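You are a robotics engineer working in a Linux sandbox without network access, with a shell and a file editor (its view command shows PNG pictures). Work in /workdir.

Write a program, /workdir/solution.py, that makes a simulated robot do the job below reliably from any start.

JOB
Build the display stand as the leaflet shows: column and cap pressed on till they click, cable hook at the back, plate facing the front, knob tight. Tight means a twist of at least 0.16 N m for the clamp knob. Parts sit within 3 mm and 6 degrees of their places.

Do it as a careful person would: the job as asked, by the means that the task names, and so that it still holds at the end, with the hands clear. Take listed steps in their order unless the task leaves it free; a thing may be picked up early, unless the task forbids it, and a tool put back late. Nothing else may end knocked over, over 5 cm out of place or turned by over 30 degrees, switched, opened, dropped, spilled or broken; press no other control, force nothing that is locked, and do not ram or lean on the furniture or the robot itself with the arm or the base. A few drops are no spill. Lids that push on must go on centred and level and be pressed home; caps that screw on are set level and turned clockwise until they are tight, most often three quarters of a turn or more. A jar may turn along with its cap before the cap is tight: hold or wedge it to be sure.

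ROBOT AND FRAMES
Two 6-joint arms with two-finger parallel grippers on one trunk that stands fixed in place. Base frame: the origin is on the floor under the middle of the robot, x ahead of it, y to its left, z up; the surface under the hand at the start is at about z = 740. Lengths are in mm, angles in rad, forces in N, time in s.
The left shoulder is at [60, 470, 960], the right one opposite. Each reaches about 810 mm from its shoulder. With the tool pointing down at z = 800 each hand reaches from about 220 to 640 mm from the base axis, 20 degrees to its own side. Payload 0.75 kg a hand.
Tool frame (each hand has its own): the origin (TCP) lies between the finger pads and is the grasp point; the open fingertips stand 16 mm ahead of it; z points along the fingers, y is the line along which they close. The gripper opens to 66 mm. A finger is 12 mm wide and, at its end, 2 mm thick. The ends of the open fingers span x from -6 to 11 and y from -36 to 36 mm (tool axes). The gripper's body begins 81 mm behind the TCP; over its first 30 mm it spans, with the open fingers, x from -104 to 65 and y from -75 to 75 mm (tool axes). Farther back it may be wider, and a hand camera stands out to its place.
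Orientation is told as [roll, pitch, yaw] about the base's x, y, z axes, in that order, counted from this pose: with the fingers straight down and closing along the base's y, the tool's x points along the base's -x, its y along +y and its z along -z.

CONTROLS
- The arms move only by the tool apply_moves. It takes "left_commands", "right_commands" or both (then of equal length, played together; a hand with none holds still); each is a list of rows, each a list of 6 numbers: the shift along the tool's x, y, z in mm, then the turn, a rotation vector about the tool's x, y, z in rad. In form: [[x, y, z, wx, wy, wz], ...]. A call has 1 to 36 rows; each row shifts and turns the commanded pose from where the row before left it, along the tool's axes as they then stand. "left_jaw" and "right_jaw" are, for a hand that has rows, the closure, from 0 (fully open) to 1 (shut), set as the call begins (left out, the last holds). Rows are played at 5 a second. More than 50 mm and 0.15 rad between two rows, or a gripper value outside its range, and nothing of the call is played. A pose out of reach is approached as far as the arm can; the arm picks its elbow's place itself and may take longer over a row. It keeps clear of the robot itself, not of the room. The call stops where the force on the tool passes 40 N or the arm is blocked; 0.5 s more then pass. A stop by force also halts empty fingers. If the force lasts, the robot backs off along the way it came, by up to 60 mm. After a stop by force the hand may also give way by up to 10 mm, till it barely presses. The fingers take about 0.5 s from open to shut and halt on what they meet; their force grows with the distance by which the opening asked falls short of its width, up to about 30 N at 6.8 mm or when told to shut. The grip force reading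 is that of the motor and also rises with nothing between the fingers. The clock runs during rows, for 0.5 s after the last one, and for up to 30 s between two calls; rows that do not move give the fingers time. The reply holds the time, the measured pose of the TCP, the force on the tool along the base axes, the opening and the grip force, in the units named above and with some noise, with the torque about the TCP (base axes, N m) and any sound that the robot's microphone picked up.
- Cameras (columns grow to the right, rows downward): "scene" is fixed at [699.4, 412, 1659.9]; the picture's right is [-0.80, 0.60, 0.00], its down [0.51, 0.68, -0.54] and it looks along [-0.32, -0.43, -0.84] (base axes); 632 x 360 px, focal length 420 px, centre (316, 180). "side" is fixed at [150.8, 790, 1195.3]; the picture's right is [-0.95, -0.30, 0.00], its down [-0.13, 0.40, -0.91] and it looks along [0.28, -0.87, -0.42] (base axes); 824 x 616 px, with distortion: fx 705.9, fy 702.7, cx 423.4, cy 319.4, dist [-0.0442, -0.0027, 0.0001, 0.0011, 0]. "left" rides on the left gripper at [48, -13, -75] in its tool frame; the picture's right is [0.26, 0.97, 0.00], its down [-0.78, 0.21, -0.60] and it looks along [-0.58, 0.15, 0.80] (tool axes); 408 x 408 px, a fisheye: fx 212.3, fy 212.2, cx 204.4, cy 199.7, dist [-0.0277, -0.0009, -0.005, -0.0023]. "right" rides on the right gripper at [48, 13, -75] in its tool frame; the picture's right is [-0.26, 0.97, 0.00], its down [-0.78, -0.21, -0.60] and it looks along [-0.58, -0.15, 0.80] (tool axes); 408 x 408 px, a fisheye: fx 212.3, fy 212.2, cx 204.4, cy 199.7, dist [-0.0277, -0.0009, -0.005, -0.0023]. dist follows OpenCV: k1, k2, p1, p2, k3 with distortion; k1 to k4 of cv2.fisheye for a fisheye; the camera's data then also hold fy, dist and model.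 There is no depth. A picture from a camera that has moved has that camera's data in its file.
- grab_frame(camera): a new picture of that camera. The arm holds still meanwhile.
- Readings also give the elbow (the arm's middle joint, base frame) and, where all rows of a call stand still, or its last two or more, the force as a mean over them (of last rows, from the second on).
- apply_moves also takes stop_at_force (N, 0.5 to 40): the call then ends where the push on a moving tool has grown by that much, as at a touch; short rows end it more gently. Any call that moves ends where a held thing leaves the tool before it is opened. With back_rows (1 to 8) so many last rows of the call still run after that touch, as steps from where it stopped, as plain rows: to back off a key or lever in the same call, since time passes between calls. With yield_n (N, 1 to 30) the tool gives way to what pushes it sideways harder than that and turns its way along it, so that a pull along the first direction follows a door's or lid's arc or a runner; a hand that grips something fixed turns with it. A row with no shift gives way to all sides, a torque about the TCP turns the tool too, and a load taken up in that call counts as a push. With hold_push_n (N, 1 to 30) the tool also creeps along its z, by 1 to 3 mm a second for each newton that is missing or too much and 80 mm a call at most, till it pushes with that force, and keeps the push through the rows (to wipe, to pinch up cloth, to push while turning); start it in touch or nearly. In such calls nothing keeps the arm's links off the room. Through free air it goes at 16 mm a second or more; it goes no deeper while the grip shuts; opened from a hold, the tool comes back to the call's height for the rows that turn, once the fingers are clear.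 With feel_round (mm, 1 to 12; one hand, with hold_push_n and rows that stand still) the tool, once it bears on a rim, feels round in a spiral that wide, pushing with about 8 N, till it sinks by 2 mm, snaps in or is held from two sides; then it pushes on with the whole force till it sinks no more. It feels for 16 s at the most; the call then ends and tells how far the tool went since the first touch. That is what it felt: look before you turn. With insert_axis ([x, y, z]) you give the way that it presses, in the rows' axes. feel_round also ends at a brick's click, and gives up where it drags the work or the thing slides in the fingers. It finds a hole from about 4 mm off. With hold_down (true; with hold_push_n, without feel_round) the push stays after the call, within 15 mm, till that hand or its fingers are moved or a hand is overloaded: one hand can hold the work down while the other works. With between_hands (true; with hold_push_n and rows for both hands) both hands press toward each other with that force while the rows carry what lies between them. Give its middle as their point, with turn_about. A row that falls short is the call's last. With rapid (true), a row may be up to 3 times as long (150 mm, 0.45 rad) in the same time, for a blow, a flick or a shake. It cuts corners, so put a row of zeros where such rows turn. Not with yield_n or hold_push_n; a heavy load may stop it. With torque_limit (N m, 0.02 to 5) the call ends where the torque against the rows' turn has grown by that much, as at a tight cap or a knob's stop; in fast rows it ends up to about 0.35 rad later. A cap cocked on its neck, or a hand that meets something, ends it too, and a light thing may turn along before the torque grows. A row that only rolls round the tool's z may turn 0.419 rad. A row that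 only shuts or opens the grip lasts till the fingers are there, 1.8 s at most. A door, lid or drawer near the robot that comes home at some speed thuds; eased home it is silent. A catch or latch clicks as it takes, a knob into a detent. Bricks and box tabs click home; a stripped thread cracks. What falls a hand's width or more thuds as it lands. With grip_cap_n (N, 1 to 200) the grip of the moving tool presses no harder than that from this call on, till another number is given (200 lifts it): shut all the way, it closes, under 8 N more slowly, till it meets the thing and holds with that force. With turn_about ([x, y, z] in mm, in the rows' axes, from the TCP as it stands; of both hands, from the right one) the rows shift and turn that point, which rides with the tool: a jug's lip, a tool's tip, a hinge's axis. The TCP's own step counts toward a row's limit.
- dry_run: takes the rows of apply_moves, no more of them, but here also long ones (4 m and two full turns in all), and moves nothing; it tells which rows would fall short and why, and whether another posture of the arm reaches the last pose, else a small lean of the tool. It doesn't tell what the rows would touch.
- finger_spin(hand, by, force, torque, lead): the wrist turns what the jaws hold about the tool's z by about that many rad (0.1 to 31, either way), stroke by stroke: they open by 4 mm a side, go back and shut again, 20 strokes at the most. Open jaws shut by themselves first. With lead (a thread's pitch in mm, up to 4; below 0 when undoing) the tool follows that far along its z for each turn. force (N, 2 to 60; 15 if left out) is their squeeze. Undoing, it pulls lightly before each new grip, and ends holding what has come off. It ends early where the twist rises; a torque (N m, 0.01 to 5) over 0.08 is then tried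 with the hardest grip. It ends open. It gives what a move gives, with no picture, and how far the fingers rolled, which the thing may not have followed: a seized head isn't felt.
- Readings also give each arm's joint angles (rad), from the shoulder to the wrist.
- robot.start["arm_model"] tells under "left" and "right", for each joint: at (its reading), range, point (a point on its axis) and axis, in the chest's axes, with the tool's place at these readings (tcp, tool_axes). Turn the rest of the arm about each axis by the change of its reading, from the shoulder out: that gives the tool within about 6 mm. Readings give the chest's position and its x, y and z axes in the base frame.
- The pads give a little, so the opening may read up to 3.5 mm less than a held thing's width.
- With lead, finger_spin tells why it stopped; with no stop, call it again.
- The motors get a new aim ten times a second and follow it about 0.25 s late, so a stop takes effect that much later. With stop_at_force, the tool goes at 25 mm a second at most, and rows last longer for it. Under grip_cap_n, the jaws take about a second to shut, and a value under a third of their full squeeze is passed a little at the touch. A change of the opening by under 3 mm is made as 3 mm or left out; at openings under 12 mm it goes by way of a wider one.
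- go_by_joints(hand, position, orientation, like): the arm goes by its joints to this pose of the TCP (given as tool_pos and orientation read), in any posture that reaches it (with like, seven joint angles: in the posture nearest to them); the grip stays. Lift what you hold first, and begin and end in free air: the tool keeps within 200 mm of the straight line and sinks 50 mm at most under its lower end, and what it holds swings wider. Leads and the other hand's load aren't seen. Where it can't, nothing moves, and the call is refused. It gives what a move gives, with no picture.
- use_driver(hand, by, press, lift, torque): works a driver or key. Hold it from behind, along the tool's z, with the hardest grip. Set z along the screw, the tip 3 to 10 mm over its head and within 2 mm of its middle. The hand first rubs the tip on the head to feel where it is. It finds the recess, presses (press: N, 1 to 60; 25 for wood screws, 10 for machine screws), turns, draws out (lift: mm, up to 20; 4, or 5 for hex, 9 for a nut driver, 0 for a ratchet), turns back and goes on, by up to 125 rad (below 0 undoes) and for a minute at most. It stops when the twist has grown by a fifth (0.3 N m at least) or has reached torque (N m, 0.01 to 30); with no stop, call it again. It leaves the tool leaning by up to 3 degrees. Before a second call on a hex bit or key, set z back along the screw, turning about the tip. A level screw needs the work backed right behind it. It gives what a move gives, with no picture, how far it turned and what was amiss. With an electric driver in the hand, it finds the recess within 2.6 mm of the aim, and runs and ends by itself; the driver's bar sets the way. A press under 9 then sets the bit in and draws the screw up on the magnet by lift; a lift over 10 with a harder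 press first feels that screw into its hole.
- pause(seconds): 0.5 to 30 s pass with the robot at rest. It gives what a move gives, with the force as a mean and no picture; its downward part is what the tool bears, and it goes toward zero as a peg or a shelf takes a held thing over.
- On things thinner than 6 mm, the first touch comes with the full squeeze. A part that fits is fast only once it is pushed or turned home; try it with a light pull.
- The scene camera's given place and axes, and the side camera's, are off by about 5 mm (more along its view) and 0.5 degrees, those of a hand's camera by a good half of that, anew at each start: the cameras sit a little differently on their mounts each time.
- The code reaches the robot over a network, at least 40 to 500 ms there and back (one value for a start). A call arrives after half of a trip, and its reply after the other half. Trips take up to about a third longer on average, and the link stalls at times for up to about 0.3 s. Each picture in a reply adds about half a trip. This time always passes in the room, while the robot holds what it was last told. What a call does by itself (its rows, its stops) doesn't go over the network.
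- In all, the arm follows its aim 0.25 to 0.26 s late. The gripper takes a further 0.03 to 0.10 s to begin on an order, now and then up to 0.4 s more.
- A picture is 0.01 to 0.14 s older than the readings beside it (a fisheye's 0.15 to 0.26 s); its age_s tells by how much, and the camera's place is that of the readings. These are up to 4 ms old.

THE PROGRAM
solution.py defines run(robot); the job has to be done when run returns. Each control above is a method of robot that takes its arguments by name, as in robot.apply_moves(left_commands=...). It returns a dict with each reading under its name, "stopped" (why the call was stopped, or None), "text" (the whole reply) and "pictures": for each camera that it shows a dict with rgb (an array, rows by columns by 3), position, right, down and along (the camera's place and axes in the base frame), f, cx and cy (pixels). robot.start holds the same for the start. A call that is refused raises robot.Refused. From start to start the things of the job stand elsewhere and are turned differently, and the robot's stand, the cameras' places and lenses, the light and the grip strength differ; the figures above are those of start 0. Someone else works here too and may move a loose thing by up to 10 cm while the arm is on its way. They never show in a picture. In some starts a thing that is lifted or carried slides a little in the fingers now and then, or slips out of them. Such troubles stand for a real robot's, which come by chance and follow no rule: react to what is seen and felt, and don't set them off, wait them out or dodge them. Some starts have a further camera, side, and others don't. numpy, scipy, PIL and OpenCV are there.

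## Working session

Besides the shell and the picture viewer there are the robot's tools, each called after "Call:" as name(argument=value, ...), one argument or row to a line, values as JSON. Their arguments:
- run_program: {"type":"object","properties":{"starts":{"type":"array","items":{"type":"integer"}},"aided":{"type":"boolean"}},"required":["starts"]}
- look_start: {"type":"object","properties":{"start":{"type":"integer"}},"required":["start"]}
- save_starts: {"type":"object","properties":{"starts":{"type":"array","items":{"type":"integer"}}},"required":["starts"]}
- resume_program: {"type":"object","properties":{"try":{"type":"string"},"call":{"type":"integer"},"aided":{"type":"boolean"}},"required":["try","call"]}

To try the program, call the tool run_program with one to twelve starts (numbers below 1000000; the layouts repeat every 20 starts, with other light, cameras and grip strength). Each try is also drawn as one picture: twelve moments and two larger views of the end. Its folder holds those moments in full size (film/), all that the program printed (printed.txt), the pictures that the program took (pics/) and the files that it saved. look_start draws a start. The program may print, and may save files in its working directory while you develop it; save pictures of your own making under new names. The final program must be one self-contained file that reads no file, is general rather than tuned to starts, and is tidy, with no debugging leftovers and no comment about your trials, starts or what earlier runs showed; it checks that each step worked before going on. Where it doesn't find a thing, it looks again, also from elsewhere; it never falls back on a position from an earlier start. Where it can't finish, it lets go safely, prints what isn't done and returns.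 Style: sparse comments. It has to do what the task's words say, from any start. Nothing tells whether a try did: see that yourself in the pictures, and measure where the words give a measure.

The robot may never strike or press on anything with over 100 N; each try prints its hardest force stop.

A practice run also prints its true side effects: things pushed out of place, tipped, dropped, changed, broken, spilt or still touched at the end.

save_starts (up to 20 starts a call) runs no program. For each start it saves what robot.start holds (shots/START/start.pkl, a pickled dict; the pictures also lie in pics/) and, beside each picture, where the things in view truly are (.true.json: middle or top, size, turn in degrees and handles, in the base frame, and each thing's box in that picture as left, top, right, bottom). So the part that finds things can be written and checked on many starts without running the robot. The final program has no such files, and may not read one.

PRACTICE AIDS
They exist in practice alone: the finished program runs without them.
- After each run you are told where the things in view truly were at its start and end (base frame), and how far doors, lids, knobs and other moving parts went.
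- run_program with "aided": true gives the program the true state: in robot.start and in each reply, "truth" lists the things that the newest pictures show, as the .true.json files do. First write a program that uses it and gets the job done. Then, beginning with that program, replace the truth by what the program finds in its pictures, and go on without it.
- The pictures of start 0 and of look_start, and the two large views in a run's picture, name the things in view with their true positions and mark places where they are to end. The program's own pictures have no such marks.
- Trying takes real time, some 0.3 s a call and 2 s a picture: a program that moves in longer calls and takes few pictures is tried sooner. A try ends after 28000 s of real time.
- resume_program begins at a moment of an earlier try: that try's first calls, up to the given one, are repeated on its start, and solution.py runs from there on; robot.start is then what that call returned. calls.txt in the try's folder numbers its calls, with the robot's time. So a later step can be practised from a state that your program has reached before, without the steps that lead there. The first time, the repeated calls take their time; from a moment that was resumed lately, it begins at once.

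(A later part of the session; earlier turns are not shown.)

Call:
run_program(
  starts=[39,34,33,22,30,37,38,28,29,35,21,26],
  aided=true,
)

```text
start 39: the program ran to its end; ended at 1520 s after 420 calls; force stops 0; side effects: none; picture: runs/028_start39/film.png
truly, at the start (base frame, mm): display stand foot middle [535.0, -99.0, 776.0], turned -88.0 degrees; column boot middle [646.0, 58.0, 758.0], turned -171.0 degrees; cable clip middle [512.0, 49.0, 755.0], turned 81.0 degrees; height spacer middle [538.0, 290.0, 757.0], turned -99.0 degrees; height spacer middle [397.0, 206.0, 765.0], turned 105.0 degrees; stand arm middle [435.0, -319.0, 787.0], turned 177.0 degrees; swivel washer middle [635.0, -380.0, 758.0], turned -88.0 degrees; mounting plate middle [609.0, -286.0, 799.0], turned -88.0 degrees; stand column middle [619.0, 175.0, 848.0], turned -88.0 degrees; clamp knob middle [555.0, -383.0, 756.0], turned -88.0 degrees; column cap middle [428.0, 68.0, 757.0], turned -88.0 degrees; cream parts board middle [535.0, -99.0, 774.0], turned -88.0 degrees
truly, at the end (base frame, mm): display stand foot middle [464.0, -75.0, 776.0], turned -62.0 degrees; column boot middle [512.0, -49.0, 772.0], turned -151.0 degrees; cable clip middle [525.0, -42.0, 789.0], turned -61.0 degrees; height spacer middle [513.0, -48.0, 813.0], turned -61.0 degrees; height spacer middle [512.0, -49.0, 848.0], turned 29.0 degrees; stand arm middle [486.0, -63.0, 905.0], turned -62.0 degrees; swivel washer middle [450.0, -81.0, 902.0], turned 25.0 degrees; mounting plate middle [434.0, -91.0, 916.0], turned -61.0 degrees; stand column middle [512.0, -49.0, 862.0], turned -152.0 degrees; clamp knob middle [449.0, -83.0, 939.0], turned -61.0 degrees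; column cap middle [512.0, -49.0, 963.0], turned -62.0 degrees; cream parts board middle [534.0, -98.0, 774.0], turned -88.0 degrees
0.1 0.2]
[392]     grip 0 -> 30.0
[393]     roll 4.50 to 2.10 twist 0.1 w 28.8 None
[394]     grip 40 -> 39.8
[395]     roll -4.50 to -2.38 twist -0.03 w 39.8 None
[396]         learn r short [-1. -3.  4. -0. -2. -2.] side [-0.3 -1.   1.  -1.  -1.  -1. ] bias [-1. -4. -5.  2.  8.  1.] lag [ 6. 18.  9.  2.  2.  3.]
[396]     settle 0.5 in 1 calls [0.0 -0.5 0.3 -0.0 -0.0 0.1]
[397]     grip 0 -> 29.3
[398]     roll 4.50 to 2.09 twist 0.09 w 28.8 None
[399]     grip 40 -> 39.8
[400]     roll -4.49 to -2.38 twist -0.02 w 39.8 None
[401]         learn r short [-0.  1.  5.  2. -2. -8.] side [-0.6 -1.   1.  -1.  -1.  -1. ] bias [-1. -4. -4.  3.  7. -1.] lag [ 6. 18.  9.  2.  2.  4.]
[401]     settle 1.3 in 1 calls [0.7 -0.2 -2.2 0.1 0.3 0.5]
[402]     grip 0 -> 30.7
[403]     roll 4.50 to 2.10 twist 0.1 w 30.7 None
[404]     grip 40 -> 40.6
[405]     roll -4.50 to -2.38 twist -0.05 w 40.6 None
[406]         learn r short [-2. -2. -3.  1.  2. -8.] side [ 1.  1.  1. -1. -1. -1.] bias [-1. -4. -5.  3.  8. -2.] lag [ 6. 17.  9.  2.  2.  4.]
[406]     settle 1.4 in 1 calls [-0.7 -0.3 2.3 -0.2 -0.1 0.4]
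[407]     grip 0 -> 30.2
[408]    >> stopped in row 19 (right hand): the torque grew by the amount asked; the commanded pose is now the measured one
[408]     roll 4.50 to -0.14 twist -0.05 w 28.6 stopped in row 19 (right hand): the torque grew by the amount asked; the commanded pose is now the measured one
[410]     roll 0.05 to -0.12 twist 0.22 w 28.6 None
[411]     roll 0.03 to -0.09 twist 0.4 w 28.6 None
[411]     twist_home True -0.09 twist 0.4
[413]     grip 43 -> 42.7
[413]     withdraw right
[414] == knob real 5998 sim 1482
[416]         learn r short [  2. -20.  -9.  -5.  -9.   5.] side [ 1.  1.  1. -1. -1.  1.] bias [  1. -22. -13.  -0.   1.   1.] lag [ 6. 17.  9.  2.  2.  4.]
[417]     refit foot 0.83 moved [0.1 -0.1 -0.2 0.0 -0.1 -0.1]
[417]     seen on post knob 1.00 (70.2,-0.1,65.3 y-0.0 t0.5) true[449.0, -83.0, 939.0] y-151 t2 mine[450. -85. 939.]
[418]         learn r short [-2.  5. -3.  3. -2. -2.] side [-1.  1.  1. -1. -1.  1.] bias [ -1. -18. -16.   1.   0.  -0.] lag [ 6. 17.  9.  2.  2.  4.]
[419]     refit foot 0.74 moved [-1.2 1.1 0.1 0.1 -0.0 -0.9]
[419]     seen on post plate 1.00 (70.1,0.7,39.0 y2.2 t1.7) true[434.0, -91.0, 916.0] y-151 t3 mine[435. -94. 916.]
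The knob is on.
[420]         learn r short [ 2. 15.  7. -2.  3.  0.] side [-1. -1.  1.  1.  1. -1.] bias [  1.  -6. -10.   0.   2.  -0.] lag [ 6. 16.  9.  2.  2.  4.]
[420] end real 6111

start 34: the program ran to its end; ended at 1812 s after 547 calls; force stops 0; side effects: none; picture: runs/028_start34/film.png
truly, at the start (base frame, mm): display stand foot middle [545.0, -40.0, 776.0], turned -90.0 degrees; column boot middle [630.0, 162.0, 758.0], turned 74.0 degrees; cable clip middle [395.0, 20.0, 755.0], turned 123.0 degrees; height spacer middle [547.0, 239.0, 765.0], turned 77.0 degrees; height spacer middle [449.0, 356.0, 757.0], turned 137.0 degrees; stand arm middle [459.0, -249.0, 787.0], turned -56.0 degrees; swivel washer middle [635.0, -325.0, 758.0], turned -90.0 degrees; mounting plate middle [612.0, -230.0, 799.0], turned -90.0 degrees; stand column middle [677.0, 296.0, 764.0], turned 72.0 degrees; clamp knob middle [555.0, -325.0, 756.0], turned -90.0 degrees; column cap middle [448.0, 160.0, 757.0], turned 167.0 degrees; cream parts board middle [545.0, -40.0, 774.0], turned -90.0 degrees
truly, at the end (base frame, mm): display stand foot middle [467.0, -126.0, 776.0], turned -166.0 degrees; column boot middle [481.0, -179.0, 772.0], turned 105.0 degrees; cable clip middle [484.0, -193.0, 789.0], turned -165.0 degrees; height spacer middle [480.0, -180.0, 848.0], turned 14.0 degrees; height spacer middle [480.0, -179.0, 813.0], turned 105.0 degrees; stand arm middle [474.0, -150.0, 905.0], turned -166.0 degrees; swivel washer middle [464.0, -111.0, 902.0], turned -55.0 degrees; mounting plate middle [460.0, -93.0, 916.0], turned -167.0 degrees; stand column middle [480.0, -179.0, 862.0], turned 104.0 degrees; clamp knob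 middle [463.0, -109.0, 939.0], turned -62.0 degrees; column cap middle [480.0, -179.0, 963.0], turned 104.0 degrees
     roll 4.50 to 2.10 twist 0.08 w 30.9 None
[521]     grip 40 -> 39.9
[522]     roll -4.50 to -2.38 twist -0.04 w 39.9 None
[522]     settle 1.1 in 0 calls [0.7 -0.7 -0.1 0.2 0.1 0.9]
[523]     grip 0 -> 30.3
[524]     roll 4.50 to 2.09 twist 0.04 w 30.0 None
[525]     grip 40 -> 40.2
[526]     roll -4.49 to -2.38 twist -0.05 w 40.2 None
[527]         learn r short [-1. -1.  2.  0. -4. -8.] side [ 1.   1.   1.   0.5 -1.  -1. ] bias [-11. -26. -12.  -2.  -1.  -1.] lag [ 6. 14.  5.  3.  2.  3.]
[527]     settle 0.5 in 1 calls [-0.5 0.2 -0.1 -0.1 -0.1 0.4]
[528]     grip 0 -> 28.8
[529]     roll 4.50 to 2.10 twist 0.08 w 28.5 None
[530]     grip 40 -> 39.6
[531]     roll -4.50 to -2.38 twist -0.05 w 39.6 None
[532]         learn r short [  2.   0.  11.   3. -12.  -6.] side [ 1.   1.  -1.   0.7  1.  -1. ] bias [-10. -26.  -8.  -2.  -3.  -2.] lag [ 6. 14.  4.  3.  2.  3.]
[533]         learn r short [-1. -0.  4.  1. -2. -5.] side [ 1.   0.4  1.   0.  -1.   1. ] bias [-11. -26.  -7.  -2.  -3.  -3.] lag [ 6. 14.  4.  3.  2.  3.]
[533]     settle 0.8 in 2 calls [-0.0 -0.6 -1.0 -0.1 0.2 0.6]
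[534]     grip 0 -> 30.6
[535]    >> stopped in row 14 (right hand): the torque grew by the amount asked; the commanded pose is now the measured one
[535]     roll 4.50 to -0.79 twist -0.08 w 30.0 stopped in row 14 (right hand): the torque grew by the amount asked; the commanded pose is now the measured one
[537]     roll 0.05 to -0.77 twist 0.33 w 30.0 None
[538]     roll 0.03 to -0.74 twist 0.36 w 30.0 None
[538]     twist_home True -0.74 twist 0.36
[540]     grip 44 -> 44.1
[540]     withdraw right
[541] == knob real 6832 sim 1782
[543]         learn r short [10.  5.  3.  5.  2.  1.] side [-1. -1.  1.  1. -1.  1.] bias [ -1. -22.  -4.   1.  -2.  -2.] lag [ 6. 14.  4.  3.  2.  3.]
[544]     refit foot 0.80 moved [-0.1 0.2 -0.1 0.0 0.0 -0.1]
[544]     seen on post knob 1.00 (70.4,0.1,65.5 y0.0 t0.3) true[463.0, -109.0, 939.0] y-152 t2 mine[ 463. -109.  939.]
[545]         learn r short [ 0.  3. -6. -1.  4.  6.] side [ 1. -1.  1. -1. -1.  1.] bias [ -1. -19.  -9.   1.   0.   1.] lag [ 6. 14.  4.  3.  2.  3.]
[546]     refit foot 0.82 moved [0.0 -0.0 -0.1 0.0 -0.0 -0.0]
[546]     seen on post plate 1.00 (69.9,-0.1,39.2 y-0.8 t1.9) true[460.0, -93.0, 916.0] y-257 t3 mine[460. -92. 916.]
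The knob is on.
[547]         learn r short [ 4. 19. -1. -0.  1.  7.] side [-1.  -1.   1.  -0.3  1.   1. ] bias [  3.  -2. -10.   1.   1.   5.] lag [ 6. 14.  4.  3.  2.  3.]
[547] end real 6916

start 33: the program did not end by itself; ended at 54 s after 26 calls; force stops 0; side effects: none; picture: runs/028_start33/film.png
truly, at the start (base frame, mm): display stand foot middle [492.0, -61.0, 776.0], turned 86.0 degrees; column boot middle [640.0, 86.0, 758.0], turned 143.0 degrees; cable clip middle [533.0, 154.0, 755.0], turned -91.0 degrees; height spacer middle [519.0, 283.0, 764.0], turned 110.0 degrees; height spacer middle [446.0, 242.0, 765.0], turned -35.0 degrees; stand arm middle [441.0, -288.0, 787.0], turned 142.0 degrees; swivel washer middle [627.0, -327.0, 758.0], turned -88.0 degrees; mounting plate middle [602.0, -232.0, 799.0], turned -88.0 degrees; stand column middle [616.0, 228.0, 848.0], turned -88.0 degrees; clamp knob middle [547.0, -329.0, 756.0], turned -88.0 degrees; column cap middle [408.0, 123.0, 757.0], turned -170.0 degrees; cream parts board middle [529.0, -44.0, 774.0], turned -88.0 degrees
truly, at the end (base frame, mm): display stand foot middle [492.0, -61.0, 776.0], turned 86.0 degrees; column boot middle [640.0, 86.0, 758.0], turned 143.0 degrees; cable clip middle [533.0, 154.0, 755.0], turned -91.0 degrees; height spacer middle [519.0, 283.0, 764.0], turned 110.0 degrees; height spacer middle [446.0, 242.0, 765.0], turned -35.0 degrees; stand arm middle [441.0, -288.0, 787.0], turned 142.0 degrees; swivel washer middle [627.0, -327.0, 758.0], turned -88.0 degrees; mounting plate middle [602.0, -232.0, 799.0], turned -88.0 degrees; stand column middle [616.0, 228.0, 848.0], turned -88.0 degrees; clamp knob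 middle [547.0, -329.0, 756.0], turned -88.0 degrees; column cap middle [408.0, 123.0, 757.0], turned -170.0 degrees
as [-12.  -1.  -9.  19.   5. -10.] lag [ 5. 11.  7.  3.  2.  3.]
[14]     anchor True
[15]         learn r short [ -3. -20.  20.  -2. -20.  -3.] side [ 1.  1. -1. -1.  1. -1.] bias [ 1. -9. 10. -2. -8. -0.] lag [5. 9. 5. 3. 2. 3.]
[16]     anchor True
[17]         learn r short [-3. -4. -7. -1.  8.  1.] side [-1. -1.  1.  1.  1.  1.] bias [ -2. -11.   4.  -2.  -2.   0.] lag [5. 9. 5. 3. 2. 3.]
[18]     anchor True
[19]         learn r short [ 5. -3.  3. -9. -1.  4.] side [-1.  1. -1. -1. -1.  1.] bias [  3. -14.   6.  -7.  -3.   2.] lag [5. 9. 5. 3. 2. 3.]
[20]     anchor True
[21]         learn r short [-2.  0. -0. -8. -7. -1.] side [-1. -1.  1.  1.  1.  1.] bias [  2. -14.   6. -12.  -8.   2.] lag [5. 9. 5. 3. 2. 3.]
[22]     anchor True
[23]         learn r short [-0. 10. -8.  5. 12. -3.] side [ 1. -1.  1. -1. -1. -1.] bias [ 2. -6. -1. -9.  0.  0.] lag [5. 9. 5. 3. 2. 3.]
[24]     anchor True
[25]         learn r short [ 4.  9. -2. -4.  6.  9.] side [-1. -1.  1.  1. -1.  1.] bias [  5.   2.  -2. -12.   4.   6.] lag [5. 8. 5. 3. 2. 3.]
[26]     anchor True
[26]   find ['foot'] 12 views; missing []
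[26]   find ['arm', 'plate', 'knob', 'clip', 'boot', 'cap'] 12 views; missing []
[26]   find ['washer', 'spacer', 'spacer', 'column'] 12 views; missing []
[26]     board (536.2,-42.0,748.4 y-178.2 t0.0) 
[26]     foot (443.6,-54.7,748.1 y-3.6 t0.2) true[492.0, -61.0, 776.0] y-4 t0 mine[499. -58. 776.]
[26]     cap (415.0,125.8,748.0 y-170.2 t0.0) true[408.0, 123.0, 757.0] y-260 t0 mine[415. 126. 757.]
[26]     boot (647.0,88.7,747.4 y-128.2 t1.0) true[640.0, 86.0, 758.0] y53 t0 mine[647.  89. 757.]
[26]     knob (554.7,-327.1,747.9 y-165.9 t0.0) true[547.0, -329.0, 756.0] y-178 t0 mine[ 555. -327.  756.]
[26]     arm (430.1,-309.0,748.1 y52.2 t0.1) true[441.0, -288.0, 787.0] y52 t0 mine[ 448. -286.  788.]
[26]     clip (525.6,157.2,747.7 y178.7 t0.2) true[533.0, 154.0, 755.0] y-181 t0 mine[540. 157. 755.]
[26]     plate (628.1,-229.7,785.1 y-178.3 t3.0) true[602.0, -232.0, 799.0] y-178 t3 mine[ 609. -230.  797.]
[26]     spacer (525.2,281.7,746.0 y-160.6 t13.9) true[519.0, 283.0, 764.0] y20 t15 mine[525. 286. 763.]
[26]     column (623.1,231.3,748.0 y-178.3 t0.1) true[616.0, 228.0, 848.0] y-178 t0 mine[623. 231. 848.]
[26]     spacer (451.8,245.1,747.9 y-124.4 t0.0) true[446.0, 242.0, 765.0] y-125 t0 mine[452. 245. 765.]
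[26]     washer (636.5,-325.0,752.1 y-175.0 t7.4) true[627.0, -327.0, 758.0] y-178 t0 mine[ 636. -325.  755.]
[26] == column real 680 sim 54

start 22: the program ran to its end; ended at 1325 s after 390 calls; force stops 0; side effects: none; picture: runs/028_start22/film.png
truly, at the start (base frame, mm): display stand foot middle [445.0, -140.0, 776.0], turned -90.0 degrees; column boot middle [535.0, 30.0, 758.0], turned -90.0 degrees; cable clip middle [283.0, -87.0, 752.0], turned 151.0 degrees; height spacer middle [392.0, 251.0, 757.0], turned -73.0 degrees; height spacer middle [293.0, 194.0, 762.0], turned 73.0 degrees; stand arm middle [383.0, -373.0, 787.0], turned 167.0 degrees; swivel washer middle [535.0, -425.0, 758.0], turned -90.0 degrees; mounting plate middle [512.0, -330.0, 799.0], turned -90.0 degrees; stand column middle [551.0, 108.0, 766.0], turned -6.0 degrees; clamp knob middle [455.0, -425.0, 756.0], turned -90.0 degrees; column cap middle [388.0, 56.0, 757.0], turned 100.0 degrees; cream parts board middle [445.0, -140.0, 774.0], turned -90.0 degrees; display stand leaflet middle [715.0, -140.0, 873.0], turned -90.0 degrees
truly, at the end (base frame, mm): display stand foot middle [437.0, -105.0, 776.0], turned -69.0 degrees; column boot middle [488.0, -86.0, 772.0], turned -158.0 degrees; cable clip middle [501.0, -81.0, 789.0], turned -69.0 degrees; height spacer middle [488.0, -86.0, 813.0], turned 21.0 degrees; height spacer middle [488.0, -86.0, 848.0], turned -159.0 degrees; stand arm middle [460.0, -96.0, 905.0], turned -69.0 degrees; swivel washer middle [423.0, -110.0, 902.0], turned -65.0 degrees; mounting plate middle [406.0, -117.0, 916.0], turned -69.0 degrees; stand column middle [488.0, -86.0, 862.0], turned 111.0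 degrees; clamp knob middle [421.0, -111.0, 939.0], turned -55.0 degrees; column cap middle [488.0, -86.0, 963.0], turned 21.0 degrees; cream parts board middle [445.0, -139.0, 774.0], turned -90.0 degrees; orange cloth middle [654.0, 327.0, 766.0], its own corners [[540.0, 369.0, 741.0], [680.0, 343.0, 741.0], [796.0, 249.0, 741.0], [598.0, 368.0, 800.0]], 19% lying open
7.  3.  2.  4.]
[364]     settle 0.5 in 1 calls [0.3 -0.3 0.1 -0.1 0.1 0.2]
[365]     grip 0 -> 28.6
[366]     roll 4.50 to 2.10 twist 0.07 w 28.6 None
[367]     grip 40 -> 39.6
[368]     roll -4.50 to -2.38 twist -0.05 w 39.6 None
[369]         learn r short [-2.  0. -4. -2.  0. -7.] side [ 1. -1.  1. -1. -1. -1.] bias [-0. -3. -2.  1.  4. -1.] lag [ 7. 12.  7.  3.  2.  4.]
[370]         learn r short [ 1.  1.  3. -4. -9.  2.] side [-1.  1. -1. -0.  1. -1.] bias [ 0. -2. -1.  1.  2. -1.] lag [ 7. 12.  7.  3.  2.  4.]
[371]         learn r short [-1.  3. -4. -0.  3. -1.] side [-1.  1. -1. -0. -1. -1.] bias [-0. -1. -2.  1.  3. -1.] lag [ 7. 12.  7.  3.  2.  4.]
[371]     settle 0.8 in 3 calls [-0.5 -0.4 -0.6 0.1 -0.4 0.2]
[372]     grip 0 -> 30.0
[373]     roll 4.50 to 2.09 twist 0.07 w 29.8 None
[374]     grip 40 -> 39.8
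[375]     roll -4.49 to -2.38 twist -0.05 w 39.8 None
[376]         learn r short [ 1. -4.  2.  2.  1. -5.] side [ 1. -1.  1. -1. -1. -1.] bias [ 0. -3. -1.  2.  3. -2.] lag [ 7. 13.  7.  3.  2.  4.]
[376]     settle 1.3 in 1 calls [1.0 0.3 1.5 -0.1 0.0 0.3]
[377]     grip 0 -> 30.8
[378]    >> stopped in row 15 (right hand): the torque grew by the amount asked; the commanded pose is now the measured one
[378]     roll 4.50 to -0.58 twist -0.14 w 30.8 stopped in row 15 (right hand): the torque grew by the amount asked; the commanded pose is now the measured one
[380]     roll 0.05 to -0.55 twist 0.15 w 30.8 None
[381]     roll 0.03 to -0.53 twist 0.35 w 30.8 None
[381]     twist_home True -0.53 twist 0.35
[383]     grip 45 -> 44.8
[383]     withdraw right
[384] == knob real 5527 sim 1284
[386]         learn r short [  4. -16.  -9.   1.  -1.   0.] side [-1. -1.  1.  1. -1. -1.] bias [  4. -17.  -9.   2.   2.  -2.] lag [ 7. 13.  7.  3.  2.  4.]
[387]     refit foot 0.93 moved [0.1 -0.0 -0.1 0.0 -0.0 -0.1]
[387]     seen on post knob 1.00 (70.2,0.1,65.3 y0.0 t0.4) true[421.0, -111.0, 939.0] y-145 t2 mine[ 416. -114.  939.]
[388]         learn r short [-3.  3.  1. -3.  1.  3.] side [-0.7 -1.   1.   1.  -1.  -0.8] bias [  4. -14.  -8.   0.   3.  -2.] lag [ 7. 13.  7.  3.  2.  4.]
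[389]     refit foot 0.92 moved [-0.3 -0.1 -0.1 0.0 -0.0 0.0]
[389]     seen on post plate 1.00 (70.0,0.5,40.0 y0.4 t1.8) true[406.0, -117.0, 916.0] y-159 t3 mine[ 400. -121.  917.]
The knob is on.
[390]         learn r short [-8. 10. -4.  0.  2. -6.] side [-1. -1.  1. -1.  1.  1.] bias [ -4.  -5. -12.   0.   4.  -5.] lag [ 7. 13.  7.  3.  2.  4.]
[390] end real 5635

start 30: the program ran to its end; ended at 1413 s after 417 calls; force stops 0; side effects: none; picture: runs/028_start30/film.png
truly, at the start (base frame, mm): display stand foot middle [495.0, -90.0, 776.0], turned -90.0 degrees; column boot middle [517.0, 183.0, 758.0], turned 82.0 degrees; cable clip middle [489.0, 80.0, 755.0], turned -90.0 degrees; height spacer middle [438.0, 165.0, 765.0], turned 161.0 degrees; height spacer middle [394.0, 307.0, 757.0], turned -18.0 degrees; stand arm middle [436.0, -452.0, 779.0], turned 90.0 degrees; swivel washer middle [585.0, -375.0, 758.0], turned -90.0 degrees; mounting plate middle [562.0, -280.0, 799.0], turned -90.0 degrees; stand column middle [590.0, 180.0, 848.0], turned -90.0 degrees; clamp knob middle [505.0, -375.0, 756.0], turned -90.0 degrees; column cap middle [375.0, 87.0, 757.0], turned -80.0 degrees; cream parts board middle [495.0, -90.0, 774.0], turned -90.0 degrees
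truly, at the end (base frame, mm): display stand foot middle [433.0, -56.0, 776.0], turned -67.0 degrees; column boot middle [484.0, -34.0, 772.0], turned 114.0 degrees; cable clip middle [496.0, -28.0, 789.0], turned -66.0 degrees; height spacer middle [484.0, -34.0, 813.0], turned 24.0 degrees; height spacer middle [483.0, -34.0, 848.0], turned -156.0 degrees; stand arm middle [456.0, -46.0, 905.0], turned -66.0 degrees; swivel washer middle [419.0, -62.0, 902.0], turned -15.0 degrees; mounting plate middle [402.0, -70.0, 916.0], turned -64.0 degrees; stand column middle [483.0, -34.0, 862.0], turned -156.0 degrees; clamp knob middle [417.0, -62.0, 939.0], turned -95.0 degrees; column cap middle [483.0, -34.0, 963.0], turned -67.0 degrees; cream parts board middle [495.0, -90.0, 774.0], turned -90.0 degrees
.2
[390]     roll 4.50 to 2.09 twist 0.08 w 28.8 None
[391]     grip 40 -> 39.6
[392]     roll -4.49 to -2.37 twist -0.02 w 39.6 None
[393]         learn r short [-1.  1.  2. -1. -1.  1.] side [ 1.  -0.5  1.  -1.  -1.  -1. ] bias [-2. -2. -7.  1.  7.  1.] lag [ 4. 15.  7.  3.  2.  4.]
[393]     settle 0.8 in 1 calls [-0.3 -0.6 -0.8 0.1 0.0 -0.1]
[394]     grip 0 -> 29.6
[395]     roll 4.50 to 2.09 twist 0.07 w 28.8 None
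[396]     grip 40 -> 40.0
[397]     roll -4.49 to -2.38 twist -0.06 w 40.0 None
[398]         learn r short [ 0.  0. -1.  1. -5. -4.] side [-1.   0.1  1.  -1.  -1.  -1. ] bias [-1. -2. -8.  1.  6.  0.] lag [ 4. 15.  7.  3.  2.  4.]
[398]     settle 1.3 in 1 calls [-0.8 1.0 -0.0 -0.2 -0.2 0.2]
[399]     grip 0 -> 30.8
[400]     roll 4.50 to 2.09 twist 0.1 w 30.8 None
[401]     grip 40 -> 39.6
[402]     roll -4.49 to -2.38 twist -0.01 w 39.6 None
[403]         learn r short [ 0.  3. -5. -1. -2. -2.] side [ 0.5  1.   1.  -1.  -1.  -1. ] bias [-1. -0. -9.  1.  6.  0.] lag [ 4. 16.  7.  3.  2.  4.]
[403]     settle 1.4 in 1 calls [-1.0 1.0 -0.0 -0.1 -0.2 0.1]
[404]     grip 0 -> 30.4
[405]    >> stopped in row 18 (right hand): the torque grew by the amount asked; the commanded pose is now the measured one
[405]     roll 4.50 to -0.24 twist -0.05 w 28.8 stopped in row 18 (right hand): the torque grew by the amount asked; the commanded pose is now the measured one
[407]     roll 0.05 to -0.21 twist 0.33 w 28.8 None
[408]     roll 0.03 to -0.18 twist 0.36 w 28.8 None
[408]     twist_home True -0.18 twist 0.36
[410]     grip 43 -> 42.4
[410]     withdraw right
[411] == knob real 5353 sim 1375
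[413]         learn r short [  2. -20.  -5.  -4.   2.   1.] side [ 1.   0.3 -1.  -1.  -1.   1. ] bias [  1.  -0. -13.  -2.   7.   1.] lag [ 4. 16.  7.  3.  2.  4.]
[414]     refit foot 0.88 moved [0.1 -0.1 -0.1 0.0 -0.1 -0.0]
[414]     seen on post knob 1.00 (70.1,-0.1,65.4 y-0.0 t0.4) true[417.0, -62.0, 939.0] y-185 t2 mine[419. -63. 939.]
[415]         learn r short [ -3. -15.  -1.   1.   2.  -5.] side [ 1. -1.  1.  1. -1. -1.] bias [ -2. -14. -14.  -1.   8.  -2.] lag [ 4. 16.  7.  3.  2.  4.]
[416]     refit foot 0.85 moved [-0.2 0.2 -0.0 0.0 -0.0 -0.2]
[416]     seen on post plate 1.00 (70.2,0.3,40.2 y2.5 t1.8) true[402.0, -70.0, 916.0] y-154 t3 mine[403. -71. 917.]
The knob is on.
[417]         learn r short [  7.  16.   5.  -1. -12.   7.] side [-1. -1.  1.  1.  1. -1.] bias [  4.  -1. -10.  -2.   0.   2.] lag [ 4. 16.  7.  3.  2.  4.]
[417] end real 5456

start 37: the program ran to its end; ended at 1311 s after 359 calls; force stops 0; side effects: none; picture: runs/028_start37/film.png
truly, at the start (base frame, mm): display stand foot middle [490.0, -115.0, 776.0], turned -5.0 degrees; column boot middle [569.0, 51.0, 758.0], turned -102.0 degrees; cable clip middle [304.0, -24.0, 755.0], turned -140.0 degrees; height spacer middle [378.0, 177.0, 765.0], turned 92.0 degrees; height spacer middle [309.0, 205.0, 765.0], turned 36.0 degrees; stand arm middle [357.0, -377.0, 787.0], turned -96.0 degrees; swivel washer middle [535.0, -375.0, 758.0], turned -90.0 degrees; mounting plate middle [512.0, -280.0, 799.0], turned -90.0 degrees; stand column middle [550.0, 168.0, 766.0], turned -4.0 degrees; clamp knob middle [455.0, -375.0, 756.0], turned -90.0 degrees; column cap middle [359.0, 105.0, 757.0], turned 75.0 degrees; cream parts board middle [445.0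, -90.0, 774.0], turned -90.0 degrees
truly, at the end (base frame, mm): display stand foot middle [442.0, -128.0, 776.0], turned 31.0 degrees; column boot middle [413.0, -81.0, 772.0], turned -148.0 degrees; cable clip middle [406.0, -69.0, 789.0], turned 31.0 degrees; height spacer middle [413.0, -81.0, 813.0], turned 31.0 degrees; height spacer middle [413.0, -81.0, 848.0], turned 121.0 degrees; stand arm middle [429.0, -107.0, 905.0], turned 31.0 degrees; swivel washer middle [450.0, -141.0, 902.0], turned -84.0 degrees; mounting plate middle [460.0, -156.0, 916.0], turned 34.0 degrees; stand column middle [413.0, -81.0, 862.0], turned 121.0 degrees; clamp knob middle [450.0, -143.0, 939.0], turned 27.0 degrees; column cap middle [413.0, -81.0, 963.0], turned 31.0 degrees; cream parts board middle [445.0, -90.0, 774.0], turned -90.0 degrees; orange cloth middle [654.0, 377.0, 766.0], its own corners [[540.0, 419.0, 741.0], [680.0, 393.0, 741.0], [796.0, 299.0, 741.0], [598.0, 418.0, 800.0]], 19% lying open
earn r short [-2.  2. -2.  1.  4. -1.] side [-1.   1.   1.   0.3 -1.  -1. ] bias [-2. -4. -3.  1.  1. -0.] lag [ 6. 14.  9.  4.  2.  4.]
[332]     settle 0.9 in 1 calls [-0.3 -0.8 -0.6 0.1 0.2 -0.1]
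[333]     grip 0 -> 30.8
[334]     roll 4.50 to 2.09 twist 0.07 w 30.8 None
[335]     grip 40 -> 39.8
[336]     roll -4.49 to -2.38 twist -0.03 w 39.8 None
[337]         learn r short [-1.  3. -2. -1.  1. -8.] side [-1.  1.  1.  1.  1. -1.] bias [-2. -3. -4.  1.  1. -2.] lag [ 6. 14.  9.  4.  2.  4.]
[337]     settle 1.0 in 1 calls [-0.7 -0.3 -1.1 0.1 0.0 0.4]
[338]     grip 0 -> 30.6
[339]     roll 4.50 to 2.10 twist 0.1 w 30.4 None
[340]     grip 40 -> 40.2
[341]     roll -4.50 to -2.38 twist -0.03 w 40.2 None
[341]     settle 1.2 in 0 calls [0.3 -0.5 -1.9 0.2 0.3 1.0]
[342]     grip 0 -> 28.8
[343]     roll 4.50 to 2.11 twist 0.11 w 28.5 None
[344]     grip 40 -> 39.6
[345]     roll -4.51 to -2.38 twist -0.03 w 39.6 None
[346]         learn r short [ 0.  1.  0. -0.  0. -5.] side [ 0.1  1.   0.1  1.   1.  -1. ] bias [-2. -2. -4.  1.  1. -3.] lag [ 6. 14.  9.  4.  2.  4.]
[346]     settle 0.3 in 1 calls [0.1 -0.0 -0.5 0.1 0.0 0.3]
[347]     grip 0 -> 30.1
[348]    >> stopped in row 13 (right hand): the torque grew by the amount asked; the commanded pose is now the measured one
[348]     roll 4.50 to -0.84 twist -0.08 w 29.4 stopped in row 13 (right hand): the torque grew by the amount asked; the commanded pose is now the measured one
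[350]     roll 0.05 to -0.81 twist 0.37 w 29.2 None
[350]     twist_home True -0.81 twist 0.37
[352]     grip 43 -> 43.2
[352]     withdraw right
[353] == knob real 5523 sim 1268
[355]         learn r short [  1. -14.  -8.   1.  -2.   3.] side [-1. -1.  1.  1. -1.  1.] bias [ -1. -14. -11.   1.   0.  -1.] lag [ 6. 15.  9.  4.  2.  4.]
[356]     refit foot 0.91 moved [0.0 -0.1 -0.2 -0.1 -0.0 -0.1]
[356]     seen on post knob 1.00 (70.4,-0.0,65.4 y0.0 t0.5) true[450.0, -143.0, 939.0] y-63 t2 mine[ 452. -143.  938.]
[357]         learn r short [ -0. -10.   4.   1.  -7.  -1.] side [-1.  1.  1.  1. -1. -1.] bias [ -2. -21.  -7.   2.  -4.  -1.] lag [ 6. 14.  9.  4.  2.  4.]
[358]     refit foot 0.88 moved [0.0 -0.1 0.0 -0.0 -0.0 -0.0]
[358]     seen on post plate 1.00 (70.2,0.3,39.2 y2.6 t1.6) true[460.0, -156.0, 916.0] y-56 t3 mine[ 461. -157.  916.]
The knob is on.
[359]         learn r short [ 1. 18. -2. -1.  4.  6.] side [-0.3 -1.   1.  -1.   1.   1. ] bias [-2. -7. -9.  1. -1.  2.] lag [ 6. 13.  9.  4.  2.  4.]
[359] end real 5631

start 38: the program ran to its end; ended at 1301 s after 342 calls; force stops 0; side effects: ms column on the floor; picture: runs/028_start38/film.png
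truly, at the start (base frame, mm): display stand foot middle [445.0, -40.0, 776.0], turned -90.0 degrees; column boot middle [307.0, 196.0, 758.0], turned -164.0 degrees; cable clip middle [418.0, 157.0, 755.0], turned -1.0 degrees; height spacer middle [290.0, 287.0, 762.0], turned -4.0 degrees; height spacer middle [427.0, 345.0, 757.0], turned 120.0 degrees; stand arm middle [313.0, -276.0, 787.0], turned -117.0 degrees; swivel washer middle [535.0, -325.0, 758.0], turned -90.0 degrees; mounting plate middle [512.0, -230.0, 799.0], turned -90.0 degrees; stand column middle [557.0, 237.0, 766.0], turned 5.0 degrees; clamp knob middle [455.0, -325.0, 756.0], turned -90.0 degrees; column cap middle [345.0, 130.0, 757.0], turned -90.0 degrees; cream parts board middle [445.0, -40.0, 774.0], turned -90.0 degrees
truly, at the end (base frame, mm): display stand foot middle [376.0, -28.0, 776.0], turned -82.0 degrees; column boot middle [307.0, 196.0, 758.0], turned -164.0 degrees; cable clip middle [418.0, 157.0, 755.0], turned -1.0 degrees; height spacer middle [290.0, 287.0, 762.0], turned -4.0 degrees; height spacer middle [427.0, 345.0, 757.0], turned 120.0 degrees; stand arm middle [313.0, -276.0, 787.0], turned -117.0 degrees; swivel washer middle [535.0, -325.0, 758.0], turned -90.0 degrees; mounting plate middle [512.0, -230.0, 799.0], turned -90.0 degrees; stand column middle [382.0, -295.0, 18.0], turned 131.0 degrees; clamp knob middle [455.0, -325.0, 756.0], turned -90.0 degrees; column cap middle [345.0, 130.0, 757.0], turned -90.0 degrees; cream parts board middle [445.0, -40.0, 774.0], turned -90.0 degrees
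  4.]
[325]     anchor True
[326]         learn r short [ -1. -12.  11.  10.  -3.  -0.] side [ 1.  -0.5 -0.8  1.   1.   1. ] bias [  2.  11. -23.  -8.   8.   8.] lag [ 2. 10.  8.  2.  2.  4.]
[327]     anchor True
[328]         learn r short [ -2. -16.   5.  -6.   0.   0.] side [-1. -1.  1. -1. -1.  1.] bias [  1.  -2. -19. -12.   8.   8.] lag [ 3. 10.  8.  2.  2.  4.]
[329]     anchor True
[330]         learn r short [  5.   4. -15.  -5.   7.   4.] side [-1. -1.  1.  1.  1.  1.] bias [  5.   1. -32. -15.  13.  10.] lag [ 3. 10.  8.  2.  2.  4.]
[331]     anchor True
[332]         learn r short [ 5.  4. 17.  0. -2.  4.] side [ 1. -1.  1. -1. -1. -1.] bias [ 10.   4. -17. -15.  11.  12.] lag [ 3. 10.  8.  2.  2.  4.]
[333]     anchor True
[334]         learn r short [ 3. 11.  3.  4. -4.  7.] side [ 1.  -1.   1.   0.6  1.   1. ] bias [ 12.  14. -15. -15.   9.  16.] lag [ 3. 10.  8.  2.  2.  4.]
[335]     anchor True
[335]   find ['column'] 22 views; missing ['column']
[335]   find ['column'] 22 views; missing ['column']
[335] == column real 3858 sim 1238
[335]   seek column
[335] == column real 3858 sim 1238
[336]         learn r short [-10. -12.   6.   7.  -7.  -9.] side [ 1.  1. -1. -1. -1.  1.] bias [  3.   4.  -9. -10.   4.  11.] lag [3. 9. 8. 2. 2. 4.]
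[337]     refit foot 0.81 moved [0.1 0.3 -0.0 -0.0 -0.0 -0.1]
[337]     seen on post column 0.00 (0.0,0.0,14.0 y0.0 t0.0) true[382.0, -295.0, 18.0] y41 t90 mine[430. -19. 862.]
[338]         learn r short [ -8. -12.  -1.   4.  -1. -13.] side [-1.  -0.9  0.5  1.  -0.4 -1. ] bias [-4.  4. -9. -7.  4.  4.] lag [3. 9. 8. 2. 2. 4.]
[339]     refit foot 0.84 moved [0.0 -0.4 0.0 0.0 0.0 0.1]
[339]     seen on post column 0.00 (0.0,0.0,14.0 y0.0 t0.0) true[382.0, -295.0, 18.0] y41 t90 mine[430. -18. 862.]
[340]         learn r short [  5. -10.  -5.   9.   6.  -8.] side [ 1.  -1.   0.3 -1.   0.4  1. ] bias [ 0. -5. -9. -2.  4. -1.] lag [ 3. 10.  8.  2.  2.  4.]
[341]     refit foot 0.92 moved [0.0 0.5 -0.0 -0.0 0.0 -0.2]
[341]     seen on post column 0.00 (0.0,0.0,14.0 y0.0 t0.0) true[382.0, -295.0, 18.0] y41 t90 mine[430. -19. 862.]
Trouble: the column is not on its post.
[341] == column real 3973 sim 1291
[341]   seek column
Giving up: the column was not found. Not done: column, boot, clip, spacer, spacer, arm, washer, plate, cap, knob.
[342]         learn r short [  8.  19. -12. -10.  11.  18.] side [-1. -1.  1.  1.  1. -1.] bias [  7.  11. -21.  -8.  13.   9.] lag [ 3. 10.  8.  2.  2.  4.]
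[342] end real 3988

start 28: the program ran to its end; ended at 1272 s after 382 calls; force stops 0; side effects: none; picture: runs/028_start28/film.png
truly, at the start (base frame, mm): display stand foot middle [445.0, -40.0, 776.0], turned -90.0 degrees; column boot middle [535.0, 130.0, 758.0], turned -90.0 degrees; cable clip middle [439.0, 130.0, 755.0], turned -90.0 degrees; height spacer middle [422.0, 332.0, 757.0], turned 176.0 degrees; height spacer middle [327.0, 368.0, 757.0], turned 24.0 degrees; stand arm middle [277.0, -249.0, 785.0], turned 174.0 degrees; swivel washer middle [535.0, -325.0, 758.0], turned -90.0 degrees; mounting plate middle [512.0, -230.0, 799.0], turned -90.0 degrees; stand column middle [543.0, 195.0, 766.0], turned -4.0 degrees; clamp knob middle [455.0, -325.0, 756.0], turned -90.0 degrees; column cap middle [330.0, 165.0, 757.0], turned 48.0 degrees; cream parts board middle [445.0, -40.0, 774.0], turned -90.0 degrees; display stand leaflet middle [720.0, -66.0, 873.0], turned -90.0 degrees
truly, at the end (base frame, mm): display stand foot middle [370.0, -44.0, 776.0], turned -96.0 degrees; column boot middle [424.0, -50.0, 772.0], turned 175.0 degrees; cable clip middle [438.0, -51.0, 789.0], turned -95.0 degrees; height spacer middle [424.0, -50.0, 848.0], turned -5.0 degrees; height spacer middle [424.0, -50.0, 813.0], turned 174.0 degrees; stand arm middle [395.0, -46.0, 905.0], turned -96.0 degrees; swivel washer middle [355.0, -43.0, 902.0], turned -50.0 degrees; mounting plate middle [336.0, -41.0, 916.0], turned -96.0 degrees; stand column middle [424.0, -50.0, 862.0], turned 174.0 degrees; clamp knob middle [353.0, -42.0, 939.0], turned -109.0 degrees; column cap middle [424.0, -50.0, 963.0], turned 84.0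 degrees; cream parts board middle [444.0, -40.0, 774.0], turned -90.0 degrees
0.02 w 39.4 None
[355]         learn r short [ 1. -0. -3. -3.  4.  4.] side [ 1. -1.  1.  1. -1. -1.] bias [ 2. -5.  2. -3.  2.  2.] lag [ 5. 12.  6.  3.  2.  3.]
[355]     settle 0.6 in 1 calls [-0.1 -0.3 1.0 0.2 -0.1 -0.2]
[356]     grip 0 -> 30.7
[357]     roll 4.50 to 2.09 twist 0.08 w 30.7 None
[358]     grip 40 -> 39.7
[359]     roll -4.49 to -2.38 twist -0.04 w 39.7 None
[360]         learn r short [ 1. -0.  4.  2. -4.  4.] side [ 1.  1.  1.  1. -1. -1.] bias [ 3. -5.  3. -3.  1.  3.] lag [ 5. 12.  6.  3.  2.  3.]
[360]     settle 1.3 in 1 calls [0.8 0.8 -1.1 -0.1 0.1 -0.1]
[361]     grip 0 -> 30.2
[362]     roll 4.50 to 2.10 twist 0.1 w 29.9 None
[363]     grip 40 -> 40.0
[364]     roll -4.50 to -2.38 twist -0.07 w 40.0 None
[364]     settle 1.4 in 0 calls [-0.5 0.8 -2.0 -0.2 0.0 1.1]
[365]     grip 0 -> 28.7
[366]     roll 4.50 to 2.10 twist 0.1 w 28.7 None
[367]     grip 40 -> 39.7
[368]     roll -4.50 to -2.38 twist -0.03 w 39.7 None
[369]         learn r short [-1.  1. -1. -1. -1. -7.] side [ 1.  1.  1.  1. -1. -1.] bias [ 3. -5.  3. -3.  1.  2.] lag [ 5. 12.  6.  3.  2.  3.]
[369]     settle 0.8 in 1 calls [-0.8 -0.1 -0.4 -0.0 -0.1 0.4]
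[370]     grip 0 -> 30.7
[371]    >> stopped in row 22 (right hand): the torque grew by the amount asked; the commanded pose is now the measured one
[371]     roll 4.50 to 0.33 twist -0.3 w 30.2 stopped in row 22 (right hand): the torque grew by the amount asked; the commanded pose is now the measured one
[373]     roll 0.05 to 0.35 twist 0.35 w 30.2 None
[373]     twist_home True 0.35 twist 0.35
[375]     grip 44 -> 44.1
[375]     withdraw right
[376] == knob real 5089 sim 1227
[378]         learn r short [ -2. -14. -11.  -0.  -1.  -4.] side [-1. -1.  1.  1. -1. -1.] bias [  1. -17.  -7.  -3.   0.  -0.] lag [ 5. 13.  6.  3.  2.  3.]
[379]     refit foot 0.82 moved [0.1 -0.2 -0.1 0.0 -0.0 0.1]
[379]     seen on post knob 1.00 (70.2,0.1,65.4 y0.0 t0.4) true[353.0, -42.0, 939.0] y-199 t2 mine[355. -42. 939.]
[380]         learn r short [-3.  4. -2.  2. -2.  0.] side [-1. -1.  1.  1. -1. -1.] bias [ -2. -14.  -9.  -2.  -1.  -0.] lag [ 5. 13.  6.  3.  2.  3.]
[381]     refit foot 0.83 moved [-0.0 -0.2 -0.1 0.0 -0.0 -0.0]
[381]     seen on post plate 1.00 (69.9,0.1,39.1 y-0.2 t1.9) true[336.0, -41.0, 916.0] y-186 t3 mine[338. -41. 916.]
The knob is on.
[382]         learn r short [ 4. 11.  3.  3.  0.  1.] side [-1. -1.  1. -1.  1.  1.] bias [ 2. -4. -6. -0. -1.  1.] lag [ 5. 13.  6.  3.  2.  3.]
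[382] end real 5199

start 29: the program did not end by itself; ended at 61 s after 26 calls; force stops 0; side effects: none; picture: runs/028_start29/film.png
truly, at the start (base frame, mm): display stand foot middle [348.0, -93.0, 776.0], turned 88.0 degrees; column boot middle [357.0, 121.0, 758.0], turned 85.0 degrees; cable clip middle [518.0, -96.0, 755.0], turned -154.0 degrees; height spacer middle [361.0, 305.0, 757.0], turned -126.0 degrees; height spacer middle [395.0, 218.0, 765.0], turned 3.0 degrees; stand arm middle [322.0, -320.0, 787.0], turned 31.0 degrees; swivel washer middle [485.0, -375.0, 758.0], turned -90.0 degrees; mounting plate middle [462.0, -280.0, 799.0], turned -90.0 degrees; stand column middle [490.0, 180.0, 848.0], turned -90.0 degrees; clamp knob middle [405.0, -375.0, 756.0], turned -90.0 degrees; column cap middle [295.0, 80.0, 757.0], turned -90.0 degrees; cream parts board middle [395.0, -90.0, 774.0], turned -90.0 degrees; display stand leaflet middle [666.0, -70.0, 873.0], turned -90.0 degrees
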